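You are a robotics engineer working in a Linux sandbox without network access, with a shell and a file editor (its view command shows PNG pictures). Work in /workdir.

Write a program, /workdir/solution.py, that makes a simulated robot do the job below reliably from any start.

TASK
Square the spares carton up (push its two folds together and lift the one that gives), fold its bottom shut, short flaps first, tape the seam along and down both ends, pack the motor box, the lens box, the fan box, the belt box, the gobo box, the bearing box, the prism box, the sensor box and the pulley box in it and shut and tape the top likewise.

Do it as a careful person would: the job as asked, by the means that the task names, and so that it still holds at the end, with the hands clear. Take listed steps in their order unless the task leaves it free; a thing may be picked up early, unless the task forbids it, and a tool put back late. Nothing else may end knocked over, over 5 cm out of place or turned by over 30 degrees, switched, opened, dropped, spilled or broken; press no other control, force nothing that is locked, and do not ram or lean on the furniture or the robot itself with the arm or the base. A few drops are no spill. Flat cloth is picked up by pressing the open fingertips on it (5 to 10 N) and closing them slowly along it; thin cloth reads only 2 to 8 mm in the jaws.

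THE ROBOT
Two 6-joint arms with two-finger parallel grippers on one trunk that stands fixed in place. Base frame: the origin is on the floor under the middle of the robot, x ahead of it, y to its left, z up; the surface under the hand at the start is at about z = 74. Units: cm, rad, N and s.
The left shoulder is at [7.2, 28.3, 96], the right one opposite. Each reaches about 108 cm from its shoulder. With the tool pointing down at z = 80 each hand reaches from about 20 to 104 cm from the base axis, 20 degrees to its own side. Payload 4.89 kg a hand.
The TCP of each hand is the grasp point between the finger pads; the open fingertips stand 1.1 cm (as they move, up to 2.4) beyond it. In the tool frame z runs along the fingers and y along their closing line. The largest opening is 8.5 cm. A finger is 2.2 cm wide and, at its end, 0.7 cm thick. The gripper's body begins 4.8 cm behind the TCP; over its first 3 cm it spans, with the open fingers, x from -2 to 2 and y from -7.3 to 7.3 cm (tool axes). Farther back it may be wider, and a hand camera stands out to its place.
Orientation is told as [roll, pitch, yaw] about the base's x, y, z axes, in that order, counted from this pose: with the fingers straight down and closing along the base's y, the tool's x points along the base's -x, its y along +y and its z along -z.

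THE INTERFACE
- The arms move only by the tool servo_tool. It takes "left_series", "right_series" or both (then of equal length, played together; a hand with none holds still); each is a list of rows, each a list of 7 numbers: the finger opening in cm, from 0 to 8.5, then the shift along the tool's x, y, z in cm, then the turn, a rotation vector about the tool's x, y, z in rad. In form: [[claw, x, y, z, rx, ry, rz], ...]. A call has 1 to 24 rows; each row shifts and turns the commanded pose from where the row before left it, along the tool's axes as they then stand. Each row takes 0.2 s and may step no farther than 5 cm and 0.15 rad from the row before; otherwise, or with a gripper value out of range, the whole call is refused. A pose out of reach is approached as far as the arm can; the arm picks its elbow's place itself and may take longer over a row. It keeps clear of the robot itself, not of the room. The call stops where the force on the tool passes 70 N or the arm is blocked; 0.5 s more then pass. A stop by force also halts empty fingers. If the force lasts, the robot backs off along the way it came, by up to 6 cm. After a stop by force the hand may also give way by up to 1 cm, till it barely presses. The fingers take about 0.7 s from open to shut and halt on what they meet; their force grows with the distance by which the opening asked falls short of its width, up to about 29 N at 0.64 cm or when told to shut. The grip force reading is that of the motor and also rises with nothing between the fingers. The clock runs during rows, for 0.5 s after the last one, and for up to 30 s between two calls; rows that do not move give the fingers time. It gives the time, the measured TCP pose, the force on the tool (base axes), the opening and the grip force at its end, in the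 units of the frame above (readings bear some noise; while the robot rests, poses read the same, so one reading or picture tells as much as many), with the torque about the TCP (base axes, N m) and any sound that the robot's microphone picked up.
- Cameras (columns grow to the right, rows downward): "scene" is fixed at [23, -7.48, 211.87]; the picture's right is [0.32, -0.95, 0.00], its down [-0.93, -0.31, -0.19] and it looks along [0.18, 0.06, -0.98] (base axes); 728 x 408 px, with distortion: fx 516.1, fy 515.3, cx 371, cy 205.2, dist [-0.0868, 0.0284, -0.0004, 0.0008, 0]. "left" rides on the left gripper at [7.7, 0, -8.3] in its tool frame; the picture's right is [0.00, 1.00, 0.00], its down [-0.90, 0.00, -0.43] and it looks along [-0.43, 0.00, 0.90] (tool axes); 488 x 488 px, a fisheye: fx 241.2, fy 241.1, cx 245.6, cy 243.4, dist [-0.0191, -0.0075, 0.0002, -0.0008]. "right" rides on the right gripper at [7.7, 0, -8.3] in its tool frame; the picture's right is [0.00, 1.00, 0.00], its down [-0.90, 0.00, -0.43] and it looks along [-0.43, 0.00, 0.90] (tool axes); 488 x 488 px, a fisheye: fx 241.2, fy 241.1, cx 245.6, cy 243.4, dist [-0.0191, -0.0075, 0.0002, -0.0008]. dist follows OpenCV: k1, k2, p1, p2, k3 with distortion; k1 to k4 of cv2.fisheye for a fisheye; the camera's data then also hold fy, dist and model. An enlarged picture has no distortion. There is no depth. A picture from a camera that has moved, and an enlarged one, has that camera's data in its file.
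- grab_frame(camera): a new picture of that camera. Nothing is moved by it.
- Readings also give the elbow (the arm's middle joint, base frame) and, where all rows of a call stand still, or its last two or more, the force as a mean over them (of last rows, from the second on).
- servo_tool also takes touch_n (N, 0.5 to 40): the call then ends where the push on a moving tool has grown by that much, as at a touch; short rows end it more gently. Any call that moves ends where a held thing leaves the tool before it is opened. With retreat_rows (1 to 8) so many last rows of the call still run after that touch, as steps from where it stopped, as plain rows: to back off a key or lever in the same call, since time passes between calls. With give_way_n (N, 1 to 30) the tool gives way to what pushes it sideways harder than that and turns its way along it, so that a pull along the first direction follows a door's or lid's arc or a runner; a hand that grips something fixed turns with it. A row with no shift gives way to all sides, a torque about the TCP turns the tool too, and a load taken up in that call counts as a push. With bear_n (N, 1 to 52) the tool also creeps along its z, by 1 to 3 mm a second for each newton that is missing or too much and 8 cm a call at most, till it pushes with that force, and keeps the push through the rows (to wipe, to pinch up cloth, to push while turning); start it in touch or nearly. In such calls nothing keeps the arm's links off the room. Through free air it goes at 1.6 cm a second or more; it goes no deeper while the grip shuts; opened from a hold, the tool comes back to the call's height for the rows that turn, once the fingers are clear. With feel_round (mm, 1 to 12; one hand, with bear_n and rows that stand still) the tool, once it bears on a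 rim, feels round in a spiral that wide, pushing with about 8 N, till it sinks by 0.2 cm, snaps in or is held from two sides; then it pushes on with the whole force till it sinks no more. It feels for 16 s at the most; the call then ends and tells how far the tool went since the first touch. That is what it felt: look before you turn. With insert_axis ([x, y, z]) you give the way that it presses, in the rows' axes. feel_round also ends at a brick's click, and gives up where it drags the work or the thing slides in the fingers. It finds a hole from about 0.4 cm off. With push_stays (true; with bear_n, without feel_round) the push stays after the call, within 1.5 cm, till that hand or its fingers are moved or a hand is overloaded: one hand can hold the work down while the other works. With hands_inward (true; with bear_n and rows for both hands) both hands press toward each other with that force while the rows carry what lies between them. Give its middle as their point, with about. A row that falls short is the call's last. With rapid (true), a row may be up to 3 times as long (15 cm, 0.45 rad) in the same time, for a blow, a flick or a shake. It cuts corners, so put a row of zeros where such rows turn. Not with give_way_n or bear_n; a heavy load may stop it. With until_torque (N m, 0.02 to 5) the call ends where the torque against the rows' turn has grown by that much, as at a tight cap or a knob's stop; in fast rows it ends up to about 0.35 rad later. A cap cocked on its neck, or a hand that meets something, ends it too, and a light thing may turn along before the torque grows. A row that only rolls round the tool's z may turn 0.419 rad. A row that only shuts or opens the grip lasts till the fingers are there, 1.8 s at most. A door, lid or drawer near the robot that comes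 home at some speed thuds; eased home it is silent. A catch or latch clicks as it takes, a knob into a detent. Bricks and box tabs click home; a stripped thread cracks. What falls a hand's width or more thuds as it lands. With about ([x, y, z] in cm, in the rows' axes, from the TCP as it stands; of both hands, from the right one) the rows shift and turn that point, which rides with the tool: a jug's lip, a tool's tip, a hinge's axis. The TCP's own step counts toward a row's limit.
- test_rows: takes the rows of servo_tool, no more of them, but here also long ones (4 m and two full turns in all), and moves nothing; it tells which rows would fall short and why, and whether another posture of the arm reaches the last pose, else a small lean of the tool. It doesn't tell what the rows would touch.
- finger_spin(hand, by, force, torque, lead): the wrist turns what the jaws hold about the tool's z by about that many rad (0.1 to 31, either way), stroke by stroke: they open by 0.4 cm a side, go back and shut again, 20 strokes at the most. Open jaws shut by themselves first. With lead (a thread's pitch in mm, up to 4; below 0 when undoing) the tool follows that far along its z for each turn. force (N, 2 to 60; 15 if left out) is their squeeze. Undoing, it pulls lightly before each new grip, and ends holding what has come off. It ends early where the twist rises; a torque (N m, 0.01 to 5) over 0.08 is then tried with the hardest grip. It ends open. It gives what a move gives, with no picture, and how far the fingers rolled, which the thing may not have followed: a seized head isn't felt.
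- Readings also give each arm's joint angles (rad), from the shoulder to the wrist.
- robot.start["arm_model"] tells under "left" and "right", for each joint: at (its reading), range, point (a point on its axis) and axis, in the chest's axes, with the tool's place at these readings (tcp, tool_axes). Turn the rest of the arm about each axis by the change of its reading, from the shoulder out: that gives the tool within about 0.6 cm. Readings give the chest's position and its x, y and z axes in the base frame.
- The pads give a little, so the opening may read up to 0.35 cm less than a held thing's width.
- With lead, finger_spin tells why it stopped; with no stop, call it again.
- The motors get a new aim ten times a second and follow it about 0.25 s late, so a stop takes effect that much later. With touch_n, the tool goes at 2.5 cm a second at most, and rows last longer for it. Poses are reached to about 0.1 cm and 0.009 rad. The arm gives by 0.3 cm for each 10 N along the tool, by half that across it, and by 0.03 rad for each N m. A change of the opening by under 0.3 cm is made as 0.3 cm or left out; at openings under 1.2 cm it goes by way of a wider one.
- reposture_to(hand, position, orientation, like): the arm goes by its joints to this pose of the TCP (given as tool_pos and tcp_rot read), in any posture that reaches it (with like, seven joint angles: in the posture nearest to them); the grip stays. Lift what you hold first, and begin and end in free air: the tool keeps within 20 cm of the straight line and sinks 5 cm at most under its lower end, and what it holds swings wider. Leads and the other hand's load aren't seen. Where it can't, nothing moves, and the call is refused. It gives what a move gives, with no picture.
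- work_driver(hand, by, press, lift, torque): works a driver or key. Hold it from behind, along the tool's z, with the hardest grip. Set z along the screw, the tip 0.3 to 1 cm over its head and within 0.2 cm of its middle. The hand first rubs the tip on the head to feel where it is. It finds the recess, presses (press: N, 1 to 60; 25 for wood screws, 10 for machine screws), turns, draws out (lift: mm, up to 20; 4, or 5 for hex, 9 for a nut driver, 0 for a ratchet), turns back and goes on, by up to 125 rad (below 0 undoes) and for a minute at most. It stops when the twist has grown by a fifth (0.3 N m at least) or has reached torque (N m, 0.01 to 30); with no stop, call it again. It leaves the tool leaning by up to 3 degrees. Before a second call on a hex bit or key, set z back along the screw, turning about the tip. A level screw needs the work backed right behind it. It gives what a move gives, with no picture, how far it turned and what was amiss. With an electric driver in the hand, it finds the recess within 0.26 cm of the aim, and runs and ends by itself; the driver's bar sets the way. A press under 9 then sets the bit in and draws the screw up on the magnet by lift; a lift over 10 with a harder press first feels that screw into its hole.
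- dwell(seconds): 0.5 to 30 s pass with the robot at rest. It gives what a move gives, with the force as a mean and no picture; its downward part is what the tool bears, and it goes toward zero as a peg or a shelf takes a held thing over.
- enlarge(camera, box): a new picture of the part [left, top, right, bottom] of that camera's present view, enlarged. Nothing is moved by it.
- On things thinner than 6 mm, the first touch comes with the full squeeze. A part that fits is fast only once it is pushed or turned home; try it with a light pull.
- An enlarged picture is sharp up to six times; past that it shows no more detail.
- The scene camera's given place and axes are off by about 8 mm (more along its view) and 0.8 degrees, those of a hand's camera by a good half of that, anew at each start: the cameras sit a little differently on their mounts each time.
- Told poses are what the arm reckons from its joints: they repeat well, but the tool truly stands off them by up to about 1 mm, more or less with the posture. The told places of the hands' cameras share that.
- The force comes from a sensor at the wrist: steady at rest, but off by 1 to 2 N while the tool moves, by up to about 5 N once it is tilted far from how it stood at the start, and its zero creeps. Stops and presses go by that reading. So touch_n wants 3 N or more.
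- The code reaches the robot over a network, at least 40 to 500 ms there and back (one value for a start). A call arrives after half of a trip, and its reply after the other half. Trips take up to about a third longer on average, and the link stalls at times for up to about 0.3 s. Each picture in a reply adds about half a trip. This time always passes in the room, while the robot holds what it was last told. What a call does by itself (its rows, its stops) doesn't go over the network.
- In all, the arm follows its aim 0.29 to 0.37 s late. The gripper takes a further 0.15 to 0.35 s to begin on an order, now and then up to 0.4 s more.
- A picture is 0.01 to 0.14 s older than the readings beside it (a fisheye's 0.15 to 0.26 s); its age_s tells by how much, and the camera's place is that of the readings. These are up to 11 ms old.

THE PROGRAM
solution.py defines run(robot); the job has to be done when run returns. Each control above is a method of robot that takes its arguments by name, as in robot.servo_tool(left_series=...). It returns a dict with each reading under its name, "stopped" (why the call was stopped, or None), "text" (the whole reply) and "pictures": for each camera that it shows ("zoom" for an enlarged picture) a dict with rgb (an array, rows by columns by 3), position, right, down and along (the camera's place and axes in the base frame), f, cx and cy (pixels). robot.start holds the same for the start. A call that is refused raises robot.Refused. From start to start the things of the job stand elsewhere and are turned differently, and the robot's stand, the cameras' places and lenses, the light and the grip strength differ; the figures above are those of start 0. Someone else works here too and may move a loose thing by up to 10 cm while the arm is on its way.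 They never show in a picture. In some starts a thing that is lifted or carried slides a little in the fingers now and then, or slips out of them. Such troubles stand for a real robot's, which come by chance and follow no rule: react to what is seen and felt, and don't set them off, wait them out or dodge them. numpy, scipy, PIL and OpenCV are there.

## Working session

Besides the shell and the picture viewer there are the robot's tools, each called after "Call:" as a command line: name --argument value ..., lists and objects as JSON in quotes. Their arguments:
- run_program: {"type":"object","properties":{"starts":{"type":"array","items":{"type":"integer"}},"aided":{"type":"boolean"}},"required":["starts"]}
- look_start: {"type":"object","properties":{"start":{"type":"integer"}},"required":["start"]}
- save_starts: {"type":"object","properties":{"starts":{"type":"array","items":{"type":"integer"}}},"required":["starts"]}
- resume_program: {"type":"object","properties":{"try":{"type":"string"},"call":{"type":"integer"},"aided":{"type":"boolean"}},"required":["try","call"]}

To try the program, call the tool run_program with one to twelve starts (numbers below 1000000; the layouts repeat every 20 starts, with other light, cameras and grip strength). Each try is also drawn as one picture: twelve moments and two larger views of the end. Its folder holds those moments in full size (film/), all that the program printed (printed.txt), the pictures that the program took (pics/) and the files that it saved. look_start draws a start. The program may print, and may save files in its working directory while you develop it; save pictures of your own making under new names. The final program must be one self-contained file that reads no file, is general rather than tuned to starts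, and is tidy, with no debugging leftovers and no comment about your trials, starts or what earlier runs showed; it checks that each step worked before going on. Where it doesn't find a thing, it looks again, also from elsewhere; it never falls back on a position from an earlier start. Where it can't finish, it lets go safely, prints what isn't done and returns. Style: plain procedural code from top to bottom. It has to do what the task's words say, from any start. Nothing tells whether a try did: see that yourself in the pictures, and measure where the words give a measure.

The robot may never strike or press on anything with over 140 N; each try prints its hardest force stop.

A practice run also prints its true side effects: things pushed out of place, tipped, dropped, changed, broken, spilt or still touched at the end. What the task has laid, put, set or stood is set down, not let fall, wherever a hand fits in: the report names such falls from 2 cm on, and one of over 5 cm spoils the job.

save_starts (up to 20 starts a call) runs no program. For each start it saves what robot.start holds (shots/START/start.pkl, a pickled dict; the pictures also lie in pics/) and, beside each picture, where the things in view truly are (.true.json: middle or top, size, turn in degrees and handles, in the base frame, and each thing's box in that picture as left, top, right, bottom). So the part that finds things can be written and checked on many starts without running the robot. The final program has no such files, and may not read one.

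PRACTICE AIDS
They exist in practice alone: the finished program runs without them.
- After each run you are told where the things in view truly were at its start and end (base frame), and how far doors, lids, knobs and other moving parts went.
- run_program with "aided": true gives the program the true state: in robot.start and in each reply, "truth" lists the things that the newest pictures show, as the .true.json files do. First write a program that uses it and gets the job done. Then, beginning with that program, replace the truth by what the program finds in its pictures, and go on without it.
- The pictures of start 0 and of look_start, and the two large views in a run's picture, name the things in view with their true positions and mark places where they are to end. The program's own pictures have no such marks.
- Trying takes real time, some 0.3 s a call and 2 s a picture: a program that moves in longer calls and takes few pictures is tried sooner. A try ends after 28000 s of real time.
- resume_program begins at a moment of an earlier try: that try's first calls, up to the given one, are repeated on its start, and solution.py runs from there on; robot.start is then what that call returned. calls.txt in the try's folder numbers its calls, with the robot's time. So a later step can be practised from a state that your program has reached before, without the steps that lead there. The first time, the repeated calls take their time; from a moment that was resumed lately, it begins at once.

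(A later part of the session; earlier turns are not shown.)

```bash
cd /workdir; sed -n 480,1060p solution.py
```

```text
        hits, count = hits + clear * hit, count + clear
    ground = S['table'] + S['top'] * (distance_to(points, S['carton'], *OUTER) == 0)
    return hits / np.maximum(count, 3) * (points[..., 2] > ground - 0.5)


def find_fallen_gun(views):
    """However the gun has fallen: its handle's middle, and its heading, pitch and roll."""
    cells = np.mgrid[10:110, -100:50, 1:25].reshape(3, -1).T + UP * S['table']
    red = cells[shown(views, 'red', cells) > 0.65]
    if len(red) < 50:
        return None
    parts = (('red', 1, [(x, y, z) for x in np.linspace(-6.2, 6.2, 7) for y in (-0.8, 0.8) for z in (-1.2, 1.2)]),
             ('card', 1, [(12.8, 2.45, z) + 4.9 * axes(a)[0] for a in range(0, 360, 30) for z in (-2, 2)]),
             ('card', 0.5, [(22.85, -3.45, z) for z in range(-2, 3)]))
    chance = np.random.default_rng(0)
    a, b = chance.choice(red, (2, 3000))
    x, y, z = (b - a).T
    yaw, pitch = np.degrees([np.arctan2(y, x), np.arctan2(-z, np.hypot(x, y))])
    fits = []
    for rolled in (0, 90, 180, -90):
        poses = np.column_stack([(a + b) / 2, yaw, pitch, np.full(len(a), rolled)])
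        for spread in np.geomspace(1.5, 0.1, 10):
            frames = Rotation.from_euler('ZYX', poses[:, 3:], degrees=True).inv().as_matrix()
            scores = sum(weight * shown(views, layer, poses[:, None, :3] + points @ frames).mean(1)
                         for layer, weight, points in parts)
            best = poses[np.argsort(-scores)[:12]]
            poses = np.repeat(best, 40, axis=0) + chance.normal(size=(480, 6)) * spread * (1, 1, 1, 6, 6, 0)
        fits.append((scores.max(), best[0]))
    score, best = max(fits, key=lambda f: f[0])
    return (best[:3], *best[3:]) if score > 1.6 else None


def handle_in_jaws():
    """How far behind and above the TCP the held gun's handle runs, from its width row by row; its end comes first.

    None if hardly any of it stands out behind the jaws."""
    v, R = view('right'), pose('right')[1]
    labels = cv2.connectedComponents((v['red'] > 0.5).astype(np.uint8))[1]
    counts = np.bincount(labels[80:260, 220:270].ravel(), minlength=2)[1:]
    handle = labels == counts.argmax() + 1
    lines = (handle.sum(1) > 40).argmax() + np.arange(15, 120)
    lines = lines[lines < 295]
    if counts.max() < 300 or len(lines) < 20:
        return None
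    sides = []
    for border, out in ((handle[lines].argmax(1), -1), (handle.shape[1] - handle[lines, ::-1].argmax(1), 1)):
        columns = border[:, None] - 0.5 + out * np.arange(-3.5, 7)
        profile = sample(v['smooth'], np.stack(np.broadcast_arrays(columns, lines[:, None]), -1))
        weights = np.linalg.norm(np.diff(profile, axis=1), axis=-1) ** 4 + 1e-6
        rim = np.average(columns[:, 1:] - out / 2, axis=1, weights=weights)
        ray = rays(v, np.column_stack([rim, lines - 15 * (lines == lines[0])])) @ R
        sides.append(ray / ray[:, 2:])
    depths = 2.2 / np.maximum(sides[1][:, 1] - sides[0][:, 1], 0.05)
    depths[0] = np.median(depths[1:16])
    points = LENS + (sides[0] + sides[1]) / 2 * depths[:, None]
    return points[:, 0], -points[:, 2]


def table_map(views):
    """For each cell of the map, whether some view shows bare table there, and how many views hold it."""
    cells = above(MAP_MIDDLE, 0.8) + MAP
    bare, seen = np.zeros((2, *MAP.shape[:2]), int)
    for v in views:
        pixels, d = project(v, cells), cells - v['position']
        good = in_view(v, pixels) & (np.hypot(d[..., 0], d[..., 1]) < -1.5 * d[..., 2])
        bare += good & (sample(v['bare'], pixels) > 0.6)
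        seen += good
    return bare > 0.2 * seen, seen


def room(mask):
    """The distance in cm from each cell to the edge of a mask."""
    return cv2.distanceTransform(mask.astype(np.uint8), cv2.DIST_L2, 5) / MAP_PER_CM


def room_at(mask, points):
    return sample(room(mask), ((points[:, :2] - MAP_MIDDLE - MAP[0, 0, :2]) * MAP_PER_CM)[:, ::-1])


def under(at, length, width):
    """The map's cells under a rectangle."""
    local = np.abs(own_frame(above(MAP_MIDDLE, 0) + MAP, at))
    return (local[..., 0] < length / 2) & (local[..., 1] < width / 2)


def colour_at(views, points):
    """The mean colour of the points in the views that have the least glare there."""
    colours = np.array([np.median(sample(v['smooth'], p), axis=0)
                        for v in views for p in [project(v, points)] if in_view(v, p).all()])
    if not len(colours):
        return None
    return colours[np.argsort(colours.min(1))[:(len(colours) + 1) // 2]].mean(0)


def colour_gap(colour, name):
    """How far a colour is from a box's, under some light and glare."""
    light, glare = np.meshgrid(np.geomspace(0.5, 2, 15), np.linspace(0, 0.15, 7))
    linear = (vec(*BOXES[name][1]) / 255) ** 2.2
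    tried = 255 * np.minimum(light[..., None] * (linear + glare[..., None]), 1) ** (1 / 2.2)
    return float((np.linalg.norm(tried - colour, axis=-1) + 80 * glare + 12 * np.abs(np.log(light))).min())


def is_box(views, name, at, size):
    """Whether the colour of the face there is like the named box's."""
    colour = colour_at(views, level_grid(above(at, size[2]), 1.2, 2.5).reshape(-1, 3))
    return colour is not None and colour_gap(colour, name) < min(colour_gap(colour, n) for n in BOXES) + 30


def find_boxes(views, names, hidden):
    """Where the named boxes stand on the table, outside the hidden cells: name -> (pose, size)."""
    bare, seen = table_map(views)
    taken = ~bare & ~hidden
    depth = room(taken)
    wide = room(depth < 4.2) < 5.5
    depth[wide | (seen < 1) | (MAP_MIDDLE[1] + MAP[..., 1] < LEFT_REACH)] = 0
    spots = []
    while depth.max() > 1.1 and len(spots) < 20:
        cell = np.unravel_index(depth.argmax(), depth.shape)
        centre, radius = above(MAP_MIDDLE, 2.4) + MAP[cell], depth[cell]
        depth[np.linalg.norm(MAP - MAP[cell], axis=-1) < radius + 1.4] = 0
        colour = colour_at(views, level_grid(centre, 1.2, 2.5).reshape(-1, 3))
        if colour is not None:
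            spots.append((centre, radius, colour))
    if not spots:
        return {}
    cost = np.array([[colour_gap(colour, n) + 25 * abs(radius - 0.15 - min(BOXES[n][0][:2]) / 2)
                      for _, radius, colour in spots] for n in names])
    found = {}
    for i, j in zip(*linear_sum_assignment(np.minimum(cost, 110))):
        steepest = sorted(views, key=lambda v: unit(spots[j][0] - v['position'])[2])
        close = [v for v in steepest if in_view(v, project(v, spots[j][0]))][:3]
        box = fit_box(close, names[i], spots[j][0], 1.0, 0.35)
        if cost[i, j] < 110 and box:
            found[names[i]] = box
    return found


def fit_box(views, name, near, reach, contrast=0.5):
    """A box's pose and its size as it stands, if the edges of its upper face show with that contrast."""
    w, d, h = BOXES[name][0]
    fits = [(*fit(views, 'even', [rectangle(*size)] * len(views),
                  vec(near[0], near[1], 0), reach, 45 if size[0] == size[1] else 90, 0.4), size)
            for size in sorted({(w, d, h), (w, h, d), (d, h, w)})]
    at, score, size = max(fits, key=lambda f: f[1] + 0.08 * (f[2] == (w, d, h)))
    return (at, size) if score > contrast else None


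# ---------------------------------------------------------------- looking round

SHOULDERS = {'left': vec(7.2, 28.3, 96), 'right': vec(7.2, -28.3, 96)}
HALVES = {'left': vec(52, 14), 'right': vec(52, -42)}
SURVEY = ((0, -10, 48), (-80, -28, 37), (-80, 22, 37), (0, 25, 33), (0, -12, 30), (80, 22, 37), (80, -28, 37))
SEARCH = ((0, -10, 48), (-80, 22, 42), (0, 22, 42), (80, 22, 42))


def raise_hands(height, hands=HANDS):
    """Straight up, to at least that height over the table; at the end of their reach the hands also draw in."""
    for inward in (0, 4, 8):
        goals = {}
        for h in hands:
            p, R = S['aim'][h]
            goals[h] = above(p + inward * unit(SHOULDERS[h] - p), max(height, p[2] - S['table'])), R
        if not move(**goals):
            return
    raise Trouble('the hands could not be raised')


def stand_by(hand):
    """Takes a hand up and out to its own side."""
    raise_hands(30, [hand])
    go(**{hand: (above(vec(48, 24 if hand == 'left' else -54), 30), DOWN)})


def tour(stops, targets):
    """Each hand's pictures of its target from several sides."""
    raise_hands(32, targets)
    pictures = {h: [] for h in targets}
    for stop in stops:
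        move(**{h: viewpoint(above(p, 0), *stop) for h, p in targets.items()})
        for h in targets:
            pictures[h].append(photo(h))
    return pictures


def feel_table(views):
    """Touches the table in the widest bare place."""
    cells = above(MAP_MIDDLE, 0) + MAP
    score = room(table_map(views)[0]) * (np.abs(cells[..., :2] - (50, 14)) < (12, 18)).all(-1)
    spot = cells[np.unravel_index(score.argmax(), score.shape)]
    go(left=[(above(spot, 25), DOWN, 0), (above(spot, 7), DOWN)])
    legs = ((3.6, 0.3), (1.4, 0.1), (-1, 0.1))
    if not any(move(left=(above(spot, z), DOWN), step=step, touch_n=4) for z, step in legs):
        raise Trouble('the table was not felt')
    S['table'] = pose('left')[0][2] - tip_reach(0)
    raise_hands(20, ['left'])


def survey():
    """Calibrates the hands' cameras, feels the table and finds the things on it."""
    pictures = tour(SURVEY, HALVES)
    for h, middle in HALVES.items():
        S['mount'][h] = mount_error(pictures[h], above(middle, 1))
        outer = level_grid(above(middle + (0, 8 if h == 'left' else -20), 0), 16, 1)
        first = pictures[h][0]
        S['tone'][h] = np.median(tones(sample(first['rgb'], project(first, outer))), axis=(0, 1))
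    views = [prepared(pictures[h][i], h) for i in range(len(SURVEY)) for h in HANDS]
    feel_table(views)
    S['carton'] = find_flat(views, vec(50, -20, -60), 24, 90)
    if S['carton'] is None:
        look_at_flat(vec(50, -20, -60), 24, 90)
    S['gun'] = find_gun(views[1::2], vec(54, -55, 0), 20, 60)
    if S['gun'] is None:
        S['gun'] = look_at_gun(vec(54, -55, 0), 20, 60)
    if S['gun'] is None:
        raise Trouble('the tape gun was not found')
    hidden = under(S['carton'], FLAT_LENGTH + 1, TUBE + 1)
    S['boxes'] = find_boxes(views, list(BOXES), hidden)
    S['floor'] = table_map(views)[0] | hidden
    if len(S['boxes']) < len(BOXES):
        search_boxes(list(BOXES), hidden)
    for at, size in S['boxes'].values():
        S['floor'] |= under(at, size[0] + 3, size[1] + 3)


def search_boxes(names, hidden):
    """Looks over the table again for the named boxes."""
    for middle in (HALVES['left'], vec(45, 24), vec(56, 4)):
        views = [prepared(p, 'left') for p in tour(SEARCH, {'left': middle})['left']]
        found = find_boxes(views, names, hidden)
        S['boxes'].update(found)
        if len(found) == len(names):
            break
    return found


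def pair_of_views(middle, attempt, hands=HANDS):
    """Two views of a point, which differ with the attempt: one by each hand, or both by the right one."""
    raise_hands(32, hands)
    lean, distance, swing = ((30, 40, 0), (35, 46, 25), (25, 50, -25))[attempt]
    if hands == HANDS:
        move(left=viewpoint(middle, swing - 80, lean, distance), right=viewpoint(middle, swing + 80, lean, distance))
        return [view(h) for h in HANDS]
    views = []
    for yaw in (125, 70):
        move(right=viewpoint(middle, yaw + swing / 2, lean + 5, distance))
        views.append(view('right'))
    return views


def look_at_flat(guess, reach=12, swing=40):
    for attempt in range(3):
        at = find_flat(pair_of_views(above(guess, 0), attempt), guess, reach, swing)
        if at is not None:
            S['carton'] = at
            return at
    raise Trouble('the flat carton was not found')


def look_at_carton(shapes, hands=HANDS):
    """Finds the carton near where it was and tells which of the shapes fits it best."""
    for attempt in range(3):
        views = pair_of_views(above(S['carton'], shapes[0][..., 2].max() / 2), attempt, hands)
        fits = [fit_block(views, corners, S['carton'], 12, 30) for corners in shapes]
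        best = int(np.argmax([score for _, score in fits]))
        if fits[best][1] > 0.5:
            S['carton'] = fits[best][0]
            return best
    raise Trouble('the carton was not found as it should stand')


def look_at_gun(guess, reach=12, swing=40):
    raise_hands(26, ['right'])
    for distance in (34, 44, 52):
        views = []
        for yaw, lean in ((70, 15), (0, 0)):
            move(right=viewpoint(above(guess, 3) - 4 * axes(guess[2])[0], guess[2] + yaw, lean, distance))
            views.append(view('right'))
        at = find_gun(views, guess, reach, swing)
        if at is not None:
            return at
    return None


# ---------------------------------------------------------------- handling the boxes

SEAM, ROLLING = -55, -87                 # the carton's heading while it is worked on, and while it is rolled over


def tilted(yaw, tilt):
    return leaning(-axes(yaw)[0], tilt)


def holding(base, yaw, tilt, width):
    """The hand's pose on a box whose underside's middle is at `base`."""
    R = tilted(yaw, tilt)
    return base + UP * (0.5 + 1.1 * abs(R[2, 0])) - R[:, 2] * (tip_reach(width) - 0.5) + UP * 0.5, R


def grasps(name, carton, tilt, heading=SEAM):
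    """The ways to take a box, best first: heading, width between the jaws, opening.

    A good way has room for the fingers, keeps the camera and the wrist over bare table and has not failed just now."""
    at, size = S['boxes'][name]
    others = [(a, *s[:2]) for n, (a, s) in S['boxes'].items() if n != name] + [carton]
    ways = []
    for quarter in range(4):
        yaw, width = SEAM + wrap(at[2] + 90 * quarter - SEAM), size[1 - quarter % 2]
        tips = placed([(x, y * (width / 2 + 0.5), 0) for x in (-1.3, 0, 1.3) for y in (-1, 1)], (at[0], at[1], yaw))
        clear = min([distance_to(tips, *o).min() for o in others] + [9])
        hand = above(at, 2) + vec(LENS, (0, 0, -20)) @ tilted(yaw, tilt).T
        cost = (8 * max(2 - clear, 0) + 0.6 * max(6 - room_at(S['floor'], hand).min(), 0)
                + (wrap(yaw - heading) / 90) ** 2 + 2 * sum(abs(wrap(yaw - missed)) < 45 for missed in S['missed']))
        ways.append((cost, yaw, width, width + np.clip(2 * (clear - 0.7), 1.0, 2.6)))
    return [way[1:] for way in sorted(ways) if abs(way[1] - SEAM) < 140]


def look_at_box(name):
    """Updates a box's pose from right above it; False if it is not there."""
    at, size = S['boxes'][name]
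    for yaw, lean in ((SEAM, 0), (0, 15)):
        move(left=viewpoint(above(at, size[2]), yaw, lean, 29))
        views = [view('left')]
        box = fit_box(views, name, at, 1.6)
        box = box and fit_box(views, name, box[0], 1.6)
        if box and is_box(views, name, *box):
            S['boxes'][name] = box
            return True
    return False


def locate(name, hidden):
    """Looks for a box where it was, and then all over the table."""
    if name in S['boxes'] and look_at_box(name):
        return True
    return name in search_boxes([n for n in BOXES if n not in S['packed']], hidden) and look_at_box(name)


def pick(name, tilt, ways):
    """Takes a box off the table with the left hand; returns its heading and its width in the jaws, or None."""
    for yaw, width, opening in ways:
        p, R = holding(above(S['boxes'][name][0], 0), yaw, tilt, width)
        if not move(left=[(p + UP * 19, R, opening), (p + UP * 4.5, R)]):
            if not move(left=(p, R), step=0.5, touch_n=6):
                grip('left', 0)
                if abs(gap('left') - width) < 0.6 and not move(left=shifted('left', UP * 4.6), step=1.5):
                    S['missed'] = []
                    return yaw, width
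            S['missed'].append(yaw)
            let_go(width)
            return None
        raise_hands(24, ['left'])
    return None


def lower(base, yaw, tilt, width, floor=0.0):
    """Lowers the held box till it stands, at `base` or deeper; returns the height of its underside."""
    p, R = holding(base, yaw, tilt, width)
    depth = base[2] - S['table'] - floor
    for z, step, touch in ((0.6, 0.5, 6), (-1.2, 0.1, 3), (-1.3 - depth, 0.25, 4)):
        if move(left=(p + UP * z, R), step=step, touch_n=touch):
            break
    return floor + depth + pose('left')[0][2] - p[2]


def let_go(width):
    grip('left', width + 1.3)
    go(left=shifted('left', UP * 4.5), step=1.5)
    raise_hands(24, ['left'])


def move_box(name, busy, carton, tilt=0, heading=SEAM):
    """Sets a box down at a free place on the left, outside the busy cells."""
    held = pick(name, tilt, grasps(name, carton, tilt, heading))
    if not held:
        return
    (yaw, width), (at, size) = held, S['boxes'][name]
    cells = above(MAP_MIDDLE, 0) + MAP
    handy = (np.abs(cells[..., :2] - (52, 22)) < (17, 18)).all(-1)
    free = S['floor'].copy()
    for other, (a, s) in S['boxes'].items():
        free &= ~under(a, *s[:2]) | (other == name)
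    fits = np.minimum(room(free), 6.0) * handy * (room(~busy) > 3.6)
    spot = cells[np.unravel_index((fits - 0.01 * np.linalg.norm(cells - above(at, 0), axis=-1)).argmax(), fits.shape)]
    if tilt:
        raise_hands(24, ['left'])
        move(left=holding(spot + UP * 21, SEAM, tilt, width))
    move(left=holding(spot + UP * 4.6, SEAM, tilt, width), step=3)
    if gap('left') > width - 1:
        lower(spot, SEAM, tilt, width)
        S['boxes'][name] = (vec(spot[0], spot[1], at[2] + SEAM - yaw), size)
    let_go(width)


def clear_space(busy):
    """Moves the boxes that stand in the busy cells out of the way."""
    flat = (S['carton'], FLAT_LENGTH + 1, TUBE + 1)
    for _ in range(2 * len(BOXES)):
        inside = [n for n, (at, size) in S['boxes'].items() if (under(at, *size[:2]) & busy).any()]
        if not inside:
            return
        name = max(inside, key=lambda n: S['boxes'][n][0][1])
        if locate(name, under(*flat)):
            move_box(name, busy, flat)
    raise Trouble('the boxes could not be moved out of the way')


# ---------------------------------------------------------------- squaring and turning the carton

def distance_to_gun(points):
    local = own_frame(points, S['gun'])
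    parts = [distance_to(points, (*placed([middle], S['gun'])[0, :2], S['gun'][2]), *size)
             for middle, size in (((-8.7, -1.6, 0), (13.4, 2.4)), ((11.5, -3.5, 0), (8, 5.6)))]
    return np.min(parts + [np.linalg.norm(local[..., :2] - HUB[:2], axis=-1) - 5.6], axis=0)


def squeeze(along):
    """The force with which the hands press toward each other."""
    return (force('right') - force('left')) @ along / 2


def close_in(poses, half, along, newtons):
    """Brings the hands together till they squeeze with that force; returns half their distance."""
    idle = squeeze(along)
    for _ in range(6):
        move(**poses(half), step=0.35)
        excess = squeeze(along) - idle - newtons
        if abs(excess) < 2.5:
            return half
        half += np.clip(excess / 32, -0.35, 0.35)
    return None


def slide_flat(goal):
    """Takes the flat carton by two opposite edges and slides it toward a pose."""
    at = S['carton']
    turn = wrap(goal[2] - at[2])
    quarter = min(range(4), key=lambda k: abs(wrap(at[2] + 90 * k + 90 + np.clip(turn / 2, -15, 15))))
    heading = wrap(at[2] + 90 * quarter)
    turn = np.clip(heading + turn, -138, -50) - heading
    wide = (FLAT_LENGTH, TUBE)[quarter % 2] / 2 + 2.1

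    def fingers(middle, turned, half, height, offset):
        along, across = axes(heading + turned)
        p = above(middle, height + tip_reach(0)) + across * offset
        return {'left': (p - along * half, down(heading + turned), 0),
                'right': (p + along * half, down(heading + turned + 180), 0)}

    offsets = sorted(range(-10, 11),
                     key=lambda o: 0.1 * abs(o) - min(distance_to_gun(fingers(at, 0, wide, 0, o)['right'][0]), 4))
    offset = next((o for o in offsets if in_reach(*[fingers(at, 0, wide, z, o) for z in (14, -0.5)])), None)
    if offset is None:
        raise Trouble('the flat carton lies out of reach')
    go(**fingers(at, 0, wide, 14, offset))
    go(**fingers(at, 0, wide, 6, offset))
    if not move(**fingers(at, 0, wide, 0.42, offset), step=0.5, touch_n=5):
        half = close_in(lambda h: fingers(at, 0, h, 0.42, offset), wide - 1.1, axes(heading)[0], 8)
        if half:
            swivel = goal - (min(abs(turn) / 4, 5), 0, 0)
            stops = [fingers(swivel, turn * t, half, 0.42, offset) for t in np.linspace(0, 1, 9)]
            stops += [fingers(goal, turn, h, 0.42, offset) for h in (half, wide)]
            if not move(**{h: [stop[h] for stop in stops] for h in HANDS}, step=1.2, turn=0.06):
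                at = vec(goal[0], goal[1], at[2] + turn)
    look_at_flat(at, 16)


def make_room():
    """Brings the flat carton to where both hands can work it, with nothing near."""
    goal = vec(50, -14.5, -82)
    while distance_to_gun(above(goal, 0) - (3, 0, 0)) < 25.5:
        goal[1] += 0.5
    S['bench'] = goal - (0, 0.5, 0)
    stand_by('right')
    clear_space(MAP_MIDDLE[1] + MAP[..., 1] < goal[1] + 25.5)
    look_at_flat(S['carton'])
    for _ in range(6):
        if np.linalg.norm((S['carton'] - goal)[:2]) < 2.5 and abs(wrap(S['carton'][2] - goal[2])) < 5:
            return
        slide_flat(goal)
    raise Trouble('the flat carton could not be brought to the middle')


def push_folds(newtons, height):
    """Pushes the flat carton's folds together, lifts the right one and leads it well past square.

    The right hand's outer fingertip pushes at that height; its inner one later caps the fold."""
    yaw = S['carton'][2]
    along, across = axes(yaw)
    origin = above(S['carton'], 0) - along * (FLAT_LENGTH / 2 + 1)
    straddling = rot(across, 10) @ down(yaw + 90)

    def stop(s, z, tilt=0):
        R = rot(across, -tilt)
        return origin + along * s + UP * z + R @ (2.4 * UP - 1.1 * along), R @ down(yaw), 0

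    def pusher(s, z):
        return origin + along * s + UP * z + straddling @ vec(0, 4.25, -1.1), straddling, 8.5

    def raised(deg):
        c, s = np.cos(np.radians(deg)), np.sin(np.radians(deg))
        z = WIDTH * s + np.interp(deg, [20, 40, 90, 105, 115], [height - 0.52, -0.28, -0.28, -0.48, -0.78])
        x = np.interp(deg, [40, 80], [WIDTH * c + CARD * s, ((z - CARD) * c + CARD) / s])
        x -= np.interp(deg, [10, 20, 40, 90, 110], [yielded, 0.55 * yielded, 0.8, 0.4, 0.3])
        tilt, low = (np.interp(deg, [40, 70, 90, 110], values) for values in ([0, 15, 30, 48], [0.15, 0.75, 2.2, 5.0]))
        wall = np.interp(deg, [40, 70], [-CARD * s, ((low - CARD) * c - CARD) / s])
        return stop(wall, low, tilt), pusher(LENGTH + x, z)

    def lift(*angles):
        left, right = zip(*map(raised, angles))
        return move(left=list(left), right=list(right), step=0.5, turn=0.06)

    start = FLAT_LENGTH + 2.4
    go(left=[stop(0, z) for z in (14, 2)], right=[pusher(start, z) for z in (14, 2)])
    if move(left=stop(0, 0.15), right=pusher(start, height), step=0.3, touch_n=6):
        return
    if not move(right=pusher(FLAT_LENGTH - 2, height), step=0.25, touch_n=10):
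        return
    for _ in range(5):
        missing = newtons - force('right') @ along
        if missing > 3:
            move(right=shifted('right', -along * min(1.2, missing / 17)), step=0.4)
    yielded = (pusher(FLAT_LENGTH, height)[0] - S['aim']['right'][0]) @ along
    if yielded > 4.5 or lift(5, 10) or lift(15, 20, 30) or force('right') @ along > 27:
        move(right=[pusher(FLAT_LENGTH - 0.5, 2), pusher(start, 1)], step=0.5)
        return
    lift(*range(40, 111, 10))
    go(left=[shifted('left', -along * 3 + UP * 2), shifted('left', -along * 12 + UP * 12)])
    move(right=[raised(deg)[1] for deg in (*range(115, 131, 5), 134, *range(130, 64, -5))], step=0.9)
    go(right=shifted('right', along * 2 + UP * 6))


def lying(deg):
    """The corners of the tube on its side, with its short walls raised by an angle."""
    corners = block(LENGTH + 2 * CARD, TUBE, 0, (WIDTH + 2 * CARD) * np.sin(np.radians(deg)))
    corners[..., 0] += WIDTH / 2 * np.cos(np.radians(deg)) * vec(-1, 1)
    return corners


def square_up():
    for newtons, height in ((42, 0.6), (50, 0.75), (55, 0.45), (55, 0.6)):
        push_folds(newtons, height)
        if look_at_carton([lying(deg) for deg in (70, 82, 58, 40, 20, 4)]) < 3:
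            return
    raise Trouble('the carton could not be squared up')


def clamping(middle, yaw, half, spin):
    """Both hands' poses with their fingertips on the carton's end walls."""
    along = axes(yaw)[0]
    poses = {}
    for hand, out in zip(HANDS, (-along, along)):
        R = rot(along, spin) @ leaning(out, 45)
        poses[hand] = (middle + out * half + R @ vec(1.1, 0, -2.0), R, 6.0)
    return poses


def turn_carton(stance, new_height, heading):
    """Clamps the carton by its end walls and stands it on the bench place at a heading.

    Where the height of the walls' middle is to change, it is rolled a quarter turn away from the robot.
    Returns the numbers of quarter turns that it may have made."""
    corners, height, offset = stance
    yaw, spin, wide = S['carton'][2], 45 * (new_height != height), corners[..., 0].max() + 2.3
    middle = above(S['carton'], height) + axes(yaw)[1] * offset
    go(**clamping(above(middle, 27), yaw, wide, spin))
    half, rolled = None, [0]
    if not move(**clamping(middle, yaw, wide, spin), step=2):
        half = close_in(lambda h: clamping(middle, yaw, h, spin), 10.9, axes(yaw)[0], 14)
    if half:
        high = 16.5 if spin else height + 1
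        states = [(middle, yaw, half, spin), (above(middle, high), yaw, half, spin),
                  (above(S['bench'], high), heading, half, -spin),
                  (above(S['bench'], new_height + 1), heading, half, -spin)]
        poses = [clamping(*[a + (b - a) * t for a, b in zip(start, end)])
                 for start, end in zip(states, states[1:]) for t in (0.25, 0.5, 0.75, 1)]
        stopped = move(**{h: [p[h] for p in poses] for h in HANDS}, step=1.5, turn=0.08)
        if spin:
            rolled = [1] if not stopped and squeeze(axes(heading)[0]) > 6 else [0, 1]
        middle, yaw, spin = above(S['bench'], new_height - 1), heading, -spin
        move(**clamping(middle, yaw, half, spin), step=0.15, touch_n=4)
        S['carton'] = vec(middle[0], middle[1], yaw)
    middle[2] += S['aim']['left'][0][2] - clamping(middle, yaw, wide, spin)['left'][0][2]
```

```bash
cd /workdir; sed -n 1060,1655p solution.py
```

```text
    middle[2] += S['aim']['left'][0][2] - clamping(middle, yaw, wide, spin)['left'][0][2]
    move(**clamping(middle, yaw, wide, spin), step=0.6)
    go(**clamping(above(middle, 27), yaw, wide, spin))
    go(**clamping(above(middle, 32), yaw, wide, 0))
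    return rolled


def stand_carton(*stances):
    """Rolls the carton from the first of some stances through to the last and heads it for the work."""
    now = 0
    for _ in range(3 * len(stances) + 1):
        last = now == len(stances) - 1
        heading = SEAM if last else ROLLING
        astray = np.linalg.norm((S['carton'] - S['bench'])[:2]) - stances[now][2]
        ready = abs(S['carton'][2] - heading) < (4 if last else 12) and astray < (2 if last else 9.5)
        if ready and last:
            return
        rolled = turn_carton(stances[now], stances[now + ready][1], heading)
        now += rolled[look_at_carton([stances[now + k][0] for k in rolled])]
    raise Trouble('the carton could not be turned')


# ---------------------------------------------------------------- folding the flaps

def on_carton(s, w, z):
    """A point along the seam, across it and over the shut flaps' surface."""
    along, across = axes(S['carton'][2])
    return above(S['carton'], S['top'] + z) + along * s + across * w


def on_flap(out, deg, radius, aside, R, opening):
    """The hand's pose that has a fingertip on the outside of the flap facing `out`, folded by an angle."""
    along = axes(S['carton'][2])[0]
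    if abs(out @ along) > 0.5:
        hinge = on_carton(0, aside, -0.68) + out * (LENGTH + CARD) / 2
    else:
        hinge = on_carton(aside, 0, -0.25) + out * (WIDTH + CARD) / 2
    c, s = np.cos(np.radians(deg)), np.sin(np.radians(deg))
    normal = out * c + UP * s
    thickness = np.abs(normal @ R[:, :2]) @ (1.1, 0.35 if opening else 0.7)
    tip = hinge + (UP * c - out * s) * radius + normal * (CARD / 2 + thickness)
    return tip - R[:, 2] * tip_reach(opening) - out * (opening / 2 + 0.35) * bool(opening), R, opening


def press(hand, newtons):
    """Lowers a hand till it bears on the flaps with that force; returns how high its fingertips are over them."""
    for _ in range(5):
        missing = newtons - force(hand)[2]
        if abs(missing) < 3 or gap(hand) > S['opening'][hand] + 0.6:
            break
        move(**{hand: shifted(hand, -UP * np.clip(missing / 30, -0.6, 0.6))}, step=0.4)
    p, R = pose(hand)
    return (p + R[:, 2] * tip_reach(gap(hand)) - on_carton(0, 0, 0))[2] - 1.1 * abs(R[2, 0])


def holding_down(s, w, z):
    """The left hand's pose with a fingertip on each long flap."""
    return on_carton(s, w, z + tip_reach(7)), down(S['carton'][2]), 7.0


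def lifted(way, by):
    return (way[0] + UP * by, *way[1:])


def fold_short_flaps():
    """Folds both short flaps at once and leaves the left hand's open fingers on them; tells whether it feels them."""
    yaw = S['carton'][2]
    along = axes(yaw)[0]

    def left(deg):
        return on_flap(-along, deg, np.interp(deg, [45, 90], [5.5, 6.57]), 2.3, down(yaw - 90), 8.5)

    def right(deg):
        return on_flap(along, deg, np.interp(deg, [45, 80], [5.5, 3.6]), 2.3, leaning(along, 45), 0)

    go(left=lifted(left(-20), 8), right=lifted(right(-20), 8))
    if move(left=left(-20), right=right(-20), step=2):
        return False
    idle = force('left')[2]
    stopped = move(left=[left(a) for a in (0, 15, 30, 45, 55, 60, 66, 78, 94)],
                   right=[right(a) for a in (0, 15, 30, 45, 55, 70, 85, 94, 94)], step=0.8)
    go(right=shifted('right', along * 4 + UP * 4), step=2.5)
    return not stopped and force('left')[2] - idle > 1.5


def fold_long_flaps():
    """Folds the long flaps and leaves the left hand holding both; tells whether they lie flat."""
    yaw = S['carton'][2]
    along, across = axes(yaw)
    angles = (-5, 5, 15, 25, 35, 45, 60, 75, 90)

    def near(deg):
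        radius = np.interp(deg, [-5, 45, 90], [7.3, 6.5, 5.2])
        return on_flap(-across, deg, radius, 4, leaning(axes(yaw - 30)[0], 45), 0)

    def far(deg):
        radius = np.interp(deg, [-5, 45, 90], [6.8, 6.0, 3.82])
        return on_flap(across, deg, radius, -7, down(yaw), 7.0)

    go(right=[(on_carton(15, -9, 9), leaning(along, 45), 0), lifted(near(-20), 3), near(-20)], step=2.5)
    move(right=[near(a) for a in angles], step=0.8)
    heights = [press('right', 22)]
    go(left=[shifted('left', UP * 10), lifted(far(-20), 5), far(-20)], step=2.5)
    move(left=[far(a) for a in angles], step=0.8)
    heights.append(press('left', 26))
    go(right=shifted('right', along * 5 + UP * 10))
    return max(heights) < 0.8


# ---------------------------------------------------------------- taping

END = OUTER[0] / 2                       # the end walls' place along the seam
HANDLE = vec(-4.5, -1.6, 2.6)            # where the jaws take the gun
ROLLER = vec(14.15, -5.05, 2.9)
NOSE = vec(18.8, -3.38, 0.08)            # from the TCP to the roller while the gun hangs in the jaws
SMALL_SLIDE, FULL_SLIDE = 4.0, 11.0      # how far the gun may slide in the jaws, and how far before it leaves them
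CARRYING = (-0.92, 0.55, 0, 1.48, 0.46, 0.78, -0.35)   # the right arm's posture at the gun's place
TAPING = (-0.51, 0.12, 0, 2.14, 0.69, -0.45, 0.26)     # and at the carton


def gun_pose(roller, yaw, pitch, rolled=90, slid=0.0, tipped=0.0):
    """The right hand's pose for the roller's place, with the gun's nose pitched down by an angle."""
    R = rot(UP, yaw) @ rot((0, 1, 0), pitch) @ rot((1, 0, 0), rolled)
    return roller - R @ (NOSE + (slid, 0, 0)), R @ rot((0, 1, 0), -tipped) @ DOWN


def gun_at(s, z, pitch):
    return gun_pose(on_carton(s, 0, z), S['carton'][2], pitch, 90, *S['slide'])


def has_gun():
    return abs(gap('right') - 2.1) < 0.4


def see_slide():
    """Measures how far the gun has slid in the jaws since it was gripped and, if enough of it shows, tipped.

    Its weight can only tip the handle's end toward the camera."""
    if not has_gun():
        return
    handle = handle_in_jaws()
    if handle is None:
        S['slide'] = FULL_SLIDE, 0
        return
    (back, up), (first_back, first_up) = handle, S['handle']
    level, radius = np.median(first_up), np.maximum(np.hypot(back, up), 2.5)
    tipped = np.degrees(np.median(np.arctan2(up, back) - np.arcsin(np.clip(level / radius, -1, 1))))
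    slid = np.hypot(first_back[0], first_up[0]) - radius[0]
    if slid > -3:
        S['slide'] = slid, max(tipped, 0) if slid < SMALL_SLIDE and abs(tipped) < 35 else S['slide'][1]


def rearing(at):
    """The poses that rear the gun up from where it lies while its nose stays on the table."""
    roller, poses = placed([ROLLER], at)[0], []
    for t in np.linspace(0, 1, 13):
        level = np.cos(np.radians(55 * t)) * np.cos(np.radians(90 * t))
        height = ROLLER[2] * level + 1.2 * np.sqrt(1 - level ** 2) - 0.3
        poses.append(gun_pose(above(roller, height), at[2] * (1 - t) - 8 * t, 55 * t, 90 * t, *S['slide']))
    return poses


def gun_stations():
    """The gun's poses on either side of the wrist's turn, by the arm's postures there."""
    height = 12 + max(S['slide'][0], 0)
    return {CARRYING: gun_pose(above(vec(58, -56), height), -8, 70),
            TAPING: gun_pose(above(on_carton(15, 0, 0), height), S['carton'][2], 105)}


def turn_wrist(start, end):
    """Takes the gun from one station to the other by the joints, which turns the wrist over."""
    go(right=gun_stations()[start])
    p, R = gun_stations()[end]
    angles = Rotation.from_matrix(R @ DOWN).as_euler('xyz')
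    for _ in range(8):
        try:
            call('reposture_to', hand='right', position=p.tolist(), orientation=angles.tolist(), like=list(end))
        except S['robot'].Refused:
            continue
        S['aim']['right'] = pose('right')
        if np.linalg.norm(pose('right')[0] - p) < 1:
            see_slide()
            return
    raise Trouble('the right arm could not turn its wrist over')


def on_handle(at):
    return placed([HANDLE], at)[0], down(at[2])


def grip_gun(at):
    """Shuts the jaws on the handle of the gun as it lies; tells whether they have it."""
    if not move(right=[lifted(on_handle(at), 16) + (6,), lifted(on_handle(at), 5)]):
        if not move(right=on_handle(at), step=0.5, touch_n=6):
            grip('right', 0)
    return has_gun()


def in_place(at):
    return np.linalg.norm((at - S['gun']) / (2.2, 2.2, 14)) < 1


def take_gun():
    """Takes the gun by its handle and rears it up; tells whether the hand has it firmly."""
    for attempt in range(4):
        at = look_at_gun(S['gun'])
        if at is None:
            break
        if attempt == 0 and not in_place(at):
            S['gun'] = at
        if grip_gun(at):
            S.update(handle=handle_in_jaws(), slide=(0, 0))
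            if S['handle'] and not move(right=rearing(at)[1:], turn=0.08):
                go(right=[shifted('right', UP * 4), gun_stations()[CARRYING]])
                see_slide()
                if has_gun() and S['slide'][0] < SMALL_SLIDE:
                    return True
                if has_gun():
                    put_gun_back()
        grip('right', 6)
    return False


def release_gun(opening=5.5):
    grip('right', opening)
    move(right=shifted('right', -S['aim']['right'][1][:, 2] * 7), step=1.5)


def put_gun_back():
    """Lays the gun down as it lay."""
    poses = [lifted(way, 0.7) for way in rearing(S['gun'])[::-1]]
    if not move(right=lifted(poses[0], 6)):
        move(right=poses, step=1.5, turn=0.08)
        move(right=shifted('right', -UP * 1.2), step=0.1, touch_n=4)
    release_gun()


def lay_hanging_gun(start, end, lean):
    """Lands the hanging gun on its nose, draws the handle back and down and at last leans it over."""
    along, across = axes(S['gun'][2])

    def hand(up):
        sideways, backward = np.interp(up, [0.1, 0.6], [lean, 0]), np.interp(up, [0.6, 1], [0, -20])
        return rot(along, sideways) @ rot(across, backward) @ down(S['gun'][2])

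    move(right=(above(start, 32), hand(1)), step=2)
    move(right=(above(start, 24), hand(1)), step=0.25, touch_n=3)
    span = pose('right')[0] - end
    if gap('right') > 1.7:
        move(right=[(end + span * up ** vec(1.7, 1.7, 1), hand(up)) for up in np.linspace(1, 0, 11)],
             step=1.0, turn=0.08, touch_n=40)


def carry_gun_home(middle, yaw, pitch, rolled, attempt):
    """Lifts the fallen gun and lays it down in its place, rolled toward its right side.

    The hold changes with the attempt, since something may stand too close to one of them."""
    by_roll, by_end, by_root = (12.8, 1.2, 5.4), (-2.4, 1.6, 2.8), (4.2, 0, 2.8)
    forward, rise, width = ((by_roll, by_end) if rolled == -90 else (by_end, by_root))[attempt % 2]
    p = middle + rot(UP, yaw) @ rot((0, 1, 0), pitch) @ vec(forward, 0, 0) + UP * rise
    lean, aside, height = {0: (0, -1.6, 4.8), 90: (-45, -1.6, 6.5), 180: (80, 3, 8.8), -90: (45, 1.9, 7.6)}[rolled]
    start, end = placed([(10.5, aside, 48 if p[1] > S['carton'][1] - 15 else 36), (forward - 10.1, aside, height)],
                        S['gun'])
    bearing = np.degrees(np.arctan2(*(p - SHOULDERS['right'])[1::-1]))
    yaw = bearing + np.clip(wrap(yaw - bearing), -170, 170)
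    near = SHOULDERS['right'] + (p - SHOULDERS['right']) * min(82 / np.linalg.norm((p - SHOULDERS['right'])[:2]), 1)
    if move(right=[(above(near, 32), down(yaw * t), width + 3.1) for t in (0, 0.5, 1)]):
        return
    move(right=[(p + UP * z, down(yaw)) for z in (12, 0)], step=0.5, touch_n=6)
    if np.linalg.norm(pose('right')[0] - p) < 2.5:
        grip('right', 0)
    if abs(gap('right') - width) < 1.1:
        for t in (0, 0.5, 1):
            move(right=(start + (1 - t) * (near - start) * (1, 1, 0), down(yaw + (S['gun'][2] - yaw) * t)),
                 step=2, turn=0.1)
        lay_hanging_gun(start, end, lean)
    release_gun(width + 3.1)


def search_gun():
    """Looks over the whole table for the fallen gun, round the carton first."""
    for left, right in (((44, 6), (58, -46)), ((66, 4), (76, -60)), ((36, 24), (42, -68))):
        pictures = tour(SEARCH, {'left': vec(*left), 'right': vec(*right)})
        found = find_fallen_gun([prepared(p, h) for h in HANDS for p in pictures[h]])
        if found:
            return found
    return None


def fetch_gun():
    """Checks that the gun lies in its place; if not, slides it there, or searches the table and carries it there."""
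    for attempt in range(8):
        at = look_at_gun(S['gun'], 16, 60)
        if at is None:
            found = search_gun()
            if found is None:
                break
            stand_by('left')
            carry_gun_home(*found, attempt)
        elif in_place(at):
            return
        else:
            if grip_gun(at):
                move(right=lifted(on_handle(S['gun']), 0.2), step=1.0, turn=0.08)
            release_gun()
    print('The tape gun slipped and is not back in its place.')


def give(pitch):
    """How far the gun gives in the jaws for each newton, in the seam's plane: more across its handle."""
    c, s = np.cos(np.radians(pitch)), np.sin(np.radians(pitch))
    return 0.025 * np.outer((-c, s), (-c, s)) + 0.13 * np.outer((s, c), (s, c))


def roll(points, normal, newtons):
    """Rolls through (s, z, pitch) points of a face of the carton and returns the last push.

    The push is kept up as far as it does not pry the jaws open."""
    normal = vec(*normal)
    for s, z, pitch in points:
        sag = give(pitch) @ normal
        move(right=gun_at(*vec(s, z) + normal * S['face'] - newtons * sag, pitch), step=1.0, turn=0.08)
        if not has_gun():
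            raise Trouble('the tape gun slipped out of the jaws')
        felt = force('right') - S['idle']
        push = vec(felt @ axes(S['carton'][2])[0], felt[2]) @ normal
        S['face'] += np.clip(0.7 * (push - newtons) * (sag @ normal), -0.25 * (gap('right') < 2.34), 0.4)
    return push


def land(s, z, pitch, normal, newtons):
    """Feels the roller onto a face of the carton."""
    for settle in (see_slide, rest):
        if S['slide'][0] == FULL_SLIDE:
            raise Trouble('the tape gun slid too far in the jaws')
        move(right=gun_at(*vec(s, z) + 2.8 * vec(*normal), pitch), step=1.0, turn=0.08)
        settle()
    S['idle'] = force('right')
    for S['face'] in np.arange(2.1, -1.5, -0.3):
        if roll([(s, z, pitch)], normal, newtons) > 0.6 * newtons:
            return
    raise Trouble('the roller did not meet the carton')


def tape_right_end():
    """Presses the tape onto the right end wall till it is heard to take, and leads it up over the edge."""
    if force('left')[2] < 10:
        press('left', 16)
    S['heard'] = ''
    land(END, -4.5, 125, (1, 0), 6.5)
    for z in (-4.5, -4.5, -4.0, -4.3, -3.6, -3.9):
        if 'rip' not in S['heard']:
            roll([(END, z, 132)], (1, 0), 7)
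    heights = (-4.8, -4.4, *np.linspace(-3.9, 0.6, 8))
    roll([(END, z, np.interp(z, [-3.5, -1.5], [125, 110])) for z in heights], (1, 0), 5.5)
    go(right=[gun_at(11.7, 1.9, 105), gun_at(10.8, 2.2, 75)], step=1, turn=0.08)
    land(10.6, 0, 70, (0, 1), 7)
    roll([(s, 0, 70) for s in (10.4, 10, 9, 8)], (0, 1), 9)


def tape_along():
    """Rolls along the seam while the left hand changes over to the taped end.

    A carton that stands on its open flaps leans under that hand and springs back as it lets go."""
    go(left=[holding_down(-7, 0, 7), holding_down(-7, 18, 11)])
    S['carton'] = S['carton'] - axes(S['carton'][2])[1] * 0.08 * (S['top'] - BOTH_ENDS_SHUT)
    roll([(s, 0, 66) for s in (6.5, 4.5, 2, -0.5, -3, -5.5, -8, -9.5)], (0, 1), 9)
    roll([(-10, 0, pitch) for pitch in (50, 30)], (0, 1), 5)
    go(left=[holding_down(6, 16, 11), holding_down(6, 0, 7)])
    go(left=holding_down(6, 0, 1), step=2)
    move(left=holding_down(6, 0, -0.4), step=0.5)
    press('left', 28)
    roll([(s, 0, 30) for s in (-11, -11.8)], (0, 1), 5)


def tape_left_end():
    """Rolls down the left end wall while tape is heard paying out, and tips the blade in till it snaps."""
    move(right=[gun_at(-13.1, 0.8, 30), gun_at(-13.4, 0.5, 5)], step=0.6)
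    land(-END, -1, 5, (-1, 0), 5)
    rips = []
    for depth in np.arange(1.3, 5.7, 0.35):
        S['heard'] = ''
        roll([(-END, -depth, np.interp(depth, [3, 6], [5, 15]))], (-1, 0), 5)
        if 'rip' in S['heard'] and depth > 1.5:
            rips.append(depth)
        if rips and rips[-1] > max(rips[0] + 1.3, 3.6):
            break
    for pitch in (25, 35, 44, 48, 52, 56, 60):
        S['heard'] = ''
        roll([(-END, -depth - 0.15, pitch)], (-1, 0), 4)
        if pitch > 40 and 'snap' in S['heard']:
            break
    go(right=gun_at(-14.5, -depth, 44), step=1.5)


def tape_seam():
    """Tapes up the right end, along the seam and down the left end, and takes the gun away clear of the flaps."""
    along, across = axes(S['carton'][2])
    turn_wrist(CARRYING, TAPING)
    try:
        tape_right_end()
        tape_along()
        tape_left_end()
    except Trouble as why:
        print('The taping was broken off because %s.' % why)
    go(left=[shifted('left', UP * 7), shifted('left', UP * 11 + across * 16), holding_down(-7, 22, 11)])
    see_slide()
    p, R = S['aim']['right']
    s = (p + R @ DOWN @ (NOSE + (S['slide'][0], 0, 0)) - on_carton(0, 0, 0)) @ along
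    go(right=[shifted('right', along * np.sign(s) * 1.5),
              gun_at(s + np.sign(s) * 1.5, FLAP + 1.5, np.interp(s, [-16, 15], [60, 90]))], step=2.5)
    go(right=[gun_at(15, FLAP + 1.5, 90), gun_stations()[TAPING]])
    see_slide()
    turn_wrist(TAPING, CARRYING)


def is_taped(leg):
    """Whether orange tape shows all along the seam and that far down both ends."""
    move(left=viewpoint(on_carton(-END, 0, -4), -75, 55, 24), right=viewpoint(on_carton(END, 0, -4), 95, 55, 24))
    spots = [(s, 0) for s in range(-10, 11, 2)] + [(s, -z) for s in (-END, END) for z in np.linspace(1, leg, 5)]
    points = np.array([[on_carton(s, w, z) for w in (-1.3, 0, 1.3, -5, 5)] for s, z in spots])
    contrast = []
    for hand, hidden_end in zip(HANDS, (END, -END)):
        v = view(hand)
        orange = tones(sample(v['smooth'], project(v, points))) @ (1, -1)
        visible = [s != hidden_end for s, _ in spots]
        contrast.append((np.median(orange[:, :3], axis=1) - orange[:, 3:].mean(1)) * visible)
    raise_hands(32)
    return np.max(contrast, axis=0).min() > 0.12


def seal(stance, top):
    """Shuts and tapes the upper end of the standing carton, whose flaps will lie at that height."""
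    S['top'] = top
    shut = block(*OUTER, 0, top)
    for _ in range(3):
        stand_carton(stance)
        if fold_short_flaps():
            break
        look_at_carton([stance[0]])
    else:
        raise Trouble('the short flaps could not be folded')
    for leg in (5, 5, 3.6, 3.6):
        if fold_long_flaps():
            look_at_carton([shut], ('right',))
            if take_gun():
                tape_seam()
            if has_gun():
                put_gun_back()
            fetch_gun()
        look_at_carton([shut])
        if is_taped(leg):
            return
    raise Trouble('the seam could not be shut and taped')


# ---------------------------------------------------------------- packing

# The carton's stances: its corners, and the height and sideways offset of its walls' middle.
SQUARED = (lying(70), 7.7, 0)
BOTTOM_UP = (block(*OUTER, 0, TUBE), 12.35, 0)
BOTTOM_SHUT = (block(*OUTER, 0, ONE_END_SHUT), 12.35, 0)
ON_ITS_SIDE = (block(OUTER[0], ONE_END_SHUT, 0, OUTER[1]), 7.85, 3.6)
UPRIGHT = (block(*OUTER, 0, ONE_END_SHUT), 5.15, 0)

# The hand fits in only over the seam, so the boxes go in three stacks there.
PLACES, LEANS = (-5.1, 0.4, 5.9), (-26, -7, 10)
FLOORS, CEILINGS = (0.9, 0.35, 0.9), (9.3, 9.7, 9.3)
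PLAN = (0, 1, 2, 2, 0, 1, 2, 0, 1)


def next_stack(levels):
    """The stack for the next box: as planned, unless the rest would then not fit."""
    done = len(S['packed'])
    heights = vec(*[size[2] for size, _ in BOXES.values()])[done:]
    choices = np.indices([3] * len(heights)).reshape(len(heights), -1).T
    tops = levels + ((choices[..., None] == range(3)) * heights[:, None]).sum(1)
    return choices[(30 * np.maximum(tops - CEILINGS, 0).sum(1) + (choices != PLAN[done:]).sum(1)).argmin(), 0]


def watch_carton():
    """Looks with the right hand whether the open carton still stands where it did, and else finds it anew."""
    lookout = viewpoint(above(S['bench'], 9), 80, 45, 55)
    move(right=lookout)
    at, score = fit_block([view('right')], UPRIGHT[0], S['carton'], 12, 30)
    if score < 0.4 or np.linalg.norm((at - S['carton'])[:2]) > 0.8:
        look_at_carton([UPRIGHT[0]])
        move(right=lookout)


def tip_flat(name, carton):
    """Tips a box that stands on a narrow side onto its broad one."""
    at, size = S['boxes'][name]
    held = pick(name, 30, [way for way in grasps(name, carton, 30) if way[1] == size[0]])
    if held:
        move(left=holding(above(at, 4.6), held[0], -30, held[1]))
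        lower(above(at, 1), held[0], -30, held[1])
        let_go(held[1])


def put_in(name, levels):
    """Tries to set a box on one of the stacks; tells whether it is in the carton."""
    carton = (S['carton'], *OUTER)
    if not locate(name, under(*carton)):
        return S['let fall'] == name
    at, size = S['boxes'][name]
    if distance_to(above(at, 0), *carton) < 12:
        local = own_frame(above(at, 0), S['carton'])[:2]
        x, y = np.clip(local, -vec(*OUTER) / 2, vec(*OUTER) / 2) - local
        close_by = distance_to(above(MAP_MIDDLE, 0) + MAP, *carton) < 10
        move_box(name, close_by, carton, 30, S['carton'][2] + np.degrees(np.arctan2(y, x)))
        return False
    if size != BOXES[name][0]:
        tip_flat(name, carton)
        return False
    k = next_stack(levels)
    held = pick(name, LEANS[k], grasps(name, carton, LEANS[k]))
    if not held:
        return False
    yaw, width = held

    def over_stack(height):
        return above(S['carton'], height) + axes(S['carton'][2])[0] * PLACES[k], S['carton'][2], LEANS[k], width

    raise_hands(22.5, ['left'])
    if gap('left') > width - 1:
        S['let fall'] = name
        move(left=holding(*over_stack(20)))
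        watch_carton()
        move(left=holding(*over_stack(19)))
    if gap('left') < width - 1:
        return False
    levels[k] = lower(*over_stack(levels[k]), FLOORS[k])
    if gap('left') < width - 1 or levels[k] + size[2] < CEILINGS[k] + 0.3:
        levels[k] += size[2]
        let_go(width)
        return True
    go(left=[holding(*over_stack(20))] + [holding(above(at, z), yaw, LEANS[k], width) for z in (20, 4)])
    lower(above(at, 0), yaw, LEANS[k], width)
    let_go(width)
    return False


def pack():
    levels = vec(*FLOORS)
    S['let fall'] = None
    watch_carton()
    for name in BOXES:
        if not any(put_in(name, levels) for _ in range(9)):
            raise Trouble('the %s box could not be packed' % name)
        S['packed'].append(name)
        S['boxes'].pop(name, None)


# ---------------------------------------------------------------- the job

def shut_bottom():
    stand_carton(SQUARED, BOTTOM_UP)
    seal(BOTTOM_UP, ONE_END_SHUT)


def turn_upright():
    stand_carton(BOTTOM_SHUT, ON_ITS_SIDE, UPRIGHT)


def shut_top():
    look_at_carton([UPRIGHT[0]])
    seal(UPRIGHT, BOTH_ENDS_SHUT)


STEPS = (('finding the things', survey), ('making room', make_room), ('squaring the carton up', square_up),
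         ('shutting and taping the bottom', shut_bottom), ('turning the carton upright', turn_upright),
         ('packing the boxes', pack), ('shutting and taping the top', shut_top))


def let_go_safely():
    """Sets down what the hands hold and takes them clear."""
    for hand in HANDS:
        if S['opening'][hand] == 0 and gap(hand) > 1.5:
            move(**{hand: shifted(hand, -UP * 40)}, step=0.4, touch_n=4)
            grip(hand, min(gap(hand) + 2, 8.5))
            move(**{hand: shifted(hand, -S['aim'][hand][1][:, 2] * 7)}, step=1.5)
        move(**{hand: shifted(hand, UP * max(S['table'] + 30 - pose(hand)[0][2], 0))}, step=2)


def run(robot):
    S.update(robot=robot, reading=robot.start, heard='', moved=False, table=74.0, mount={}, tone={})
    S.update(aim={h: pose(h) for h in HANDS}, opening={h: 8.5 for h in HANDS}, packed=[], missed=[])
    for i, (_, step) in enumerate(STEPS):
        try:
            step()
        except (Trouble, robot.Refused) as why:
            print('Stopped because %s. Not done: %s.' % (why, ', '.join(name for name, _ in STEPS[i:])))
            let_go_safely()
            return
    print('The carton is packed, and taped at the bottom and the top.')
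```

```bash
cd /workdir/runs; awk '{ $1="";$2="";$3=""; print }' 121_start70*/calls.txt 121_start71*/calls.txt | sort | uniq -c | sort -rn | head -20; cat 121_start704/printed.txt; ls 121_start704/pics | wc -l; ls 121_start704/pics | head -20; cat 121_start704/pics/$(ls 121_start704/pics | grep json | sed -n 5p)
```

```text
   6715    servo_tool
   1229    grab_frame
   1055    dwell
     48    reposture_to
     13    test_rows
The carton is packed, and taped at the bottom and the top.
216
000_left.json
000_left.png
000_right.json
000_right.png
000_scene.json
000_scene.png
005_left.json
005_left.png
006_right.json
006_right.png
010_left.json
010_left.png
011_right.json
011_right.png
015_left.json
015_left.png
016_right.json
016_right.png
020_left.json
020_left.png
{"position": [60.4, -42.08, 121.27], "right": [-0.0014, 1.0, 0.0011], "down": [0.9636, 0.0011, 0.2674], "along": [0.2674, 0.0014, -0.9636], "f": 241.2, "cx": 245.6, "cy": 243.4, "fy": 241.1, "dist": [-0.0191, -0.0075, 0.0002, -0.0008], "model": "fisheye", "age_s": 0.211}
```

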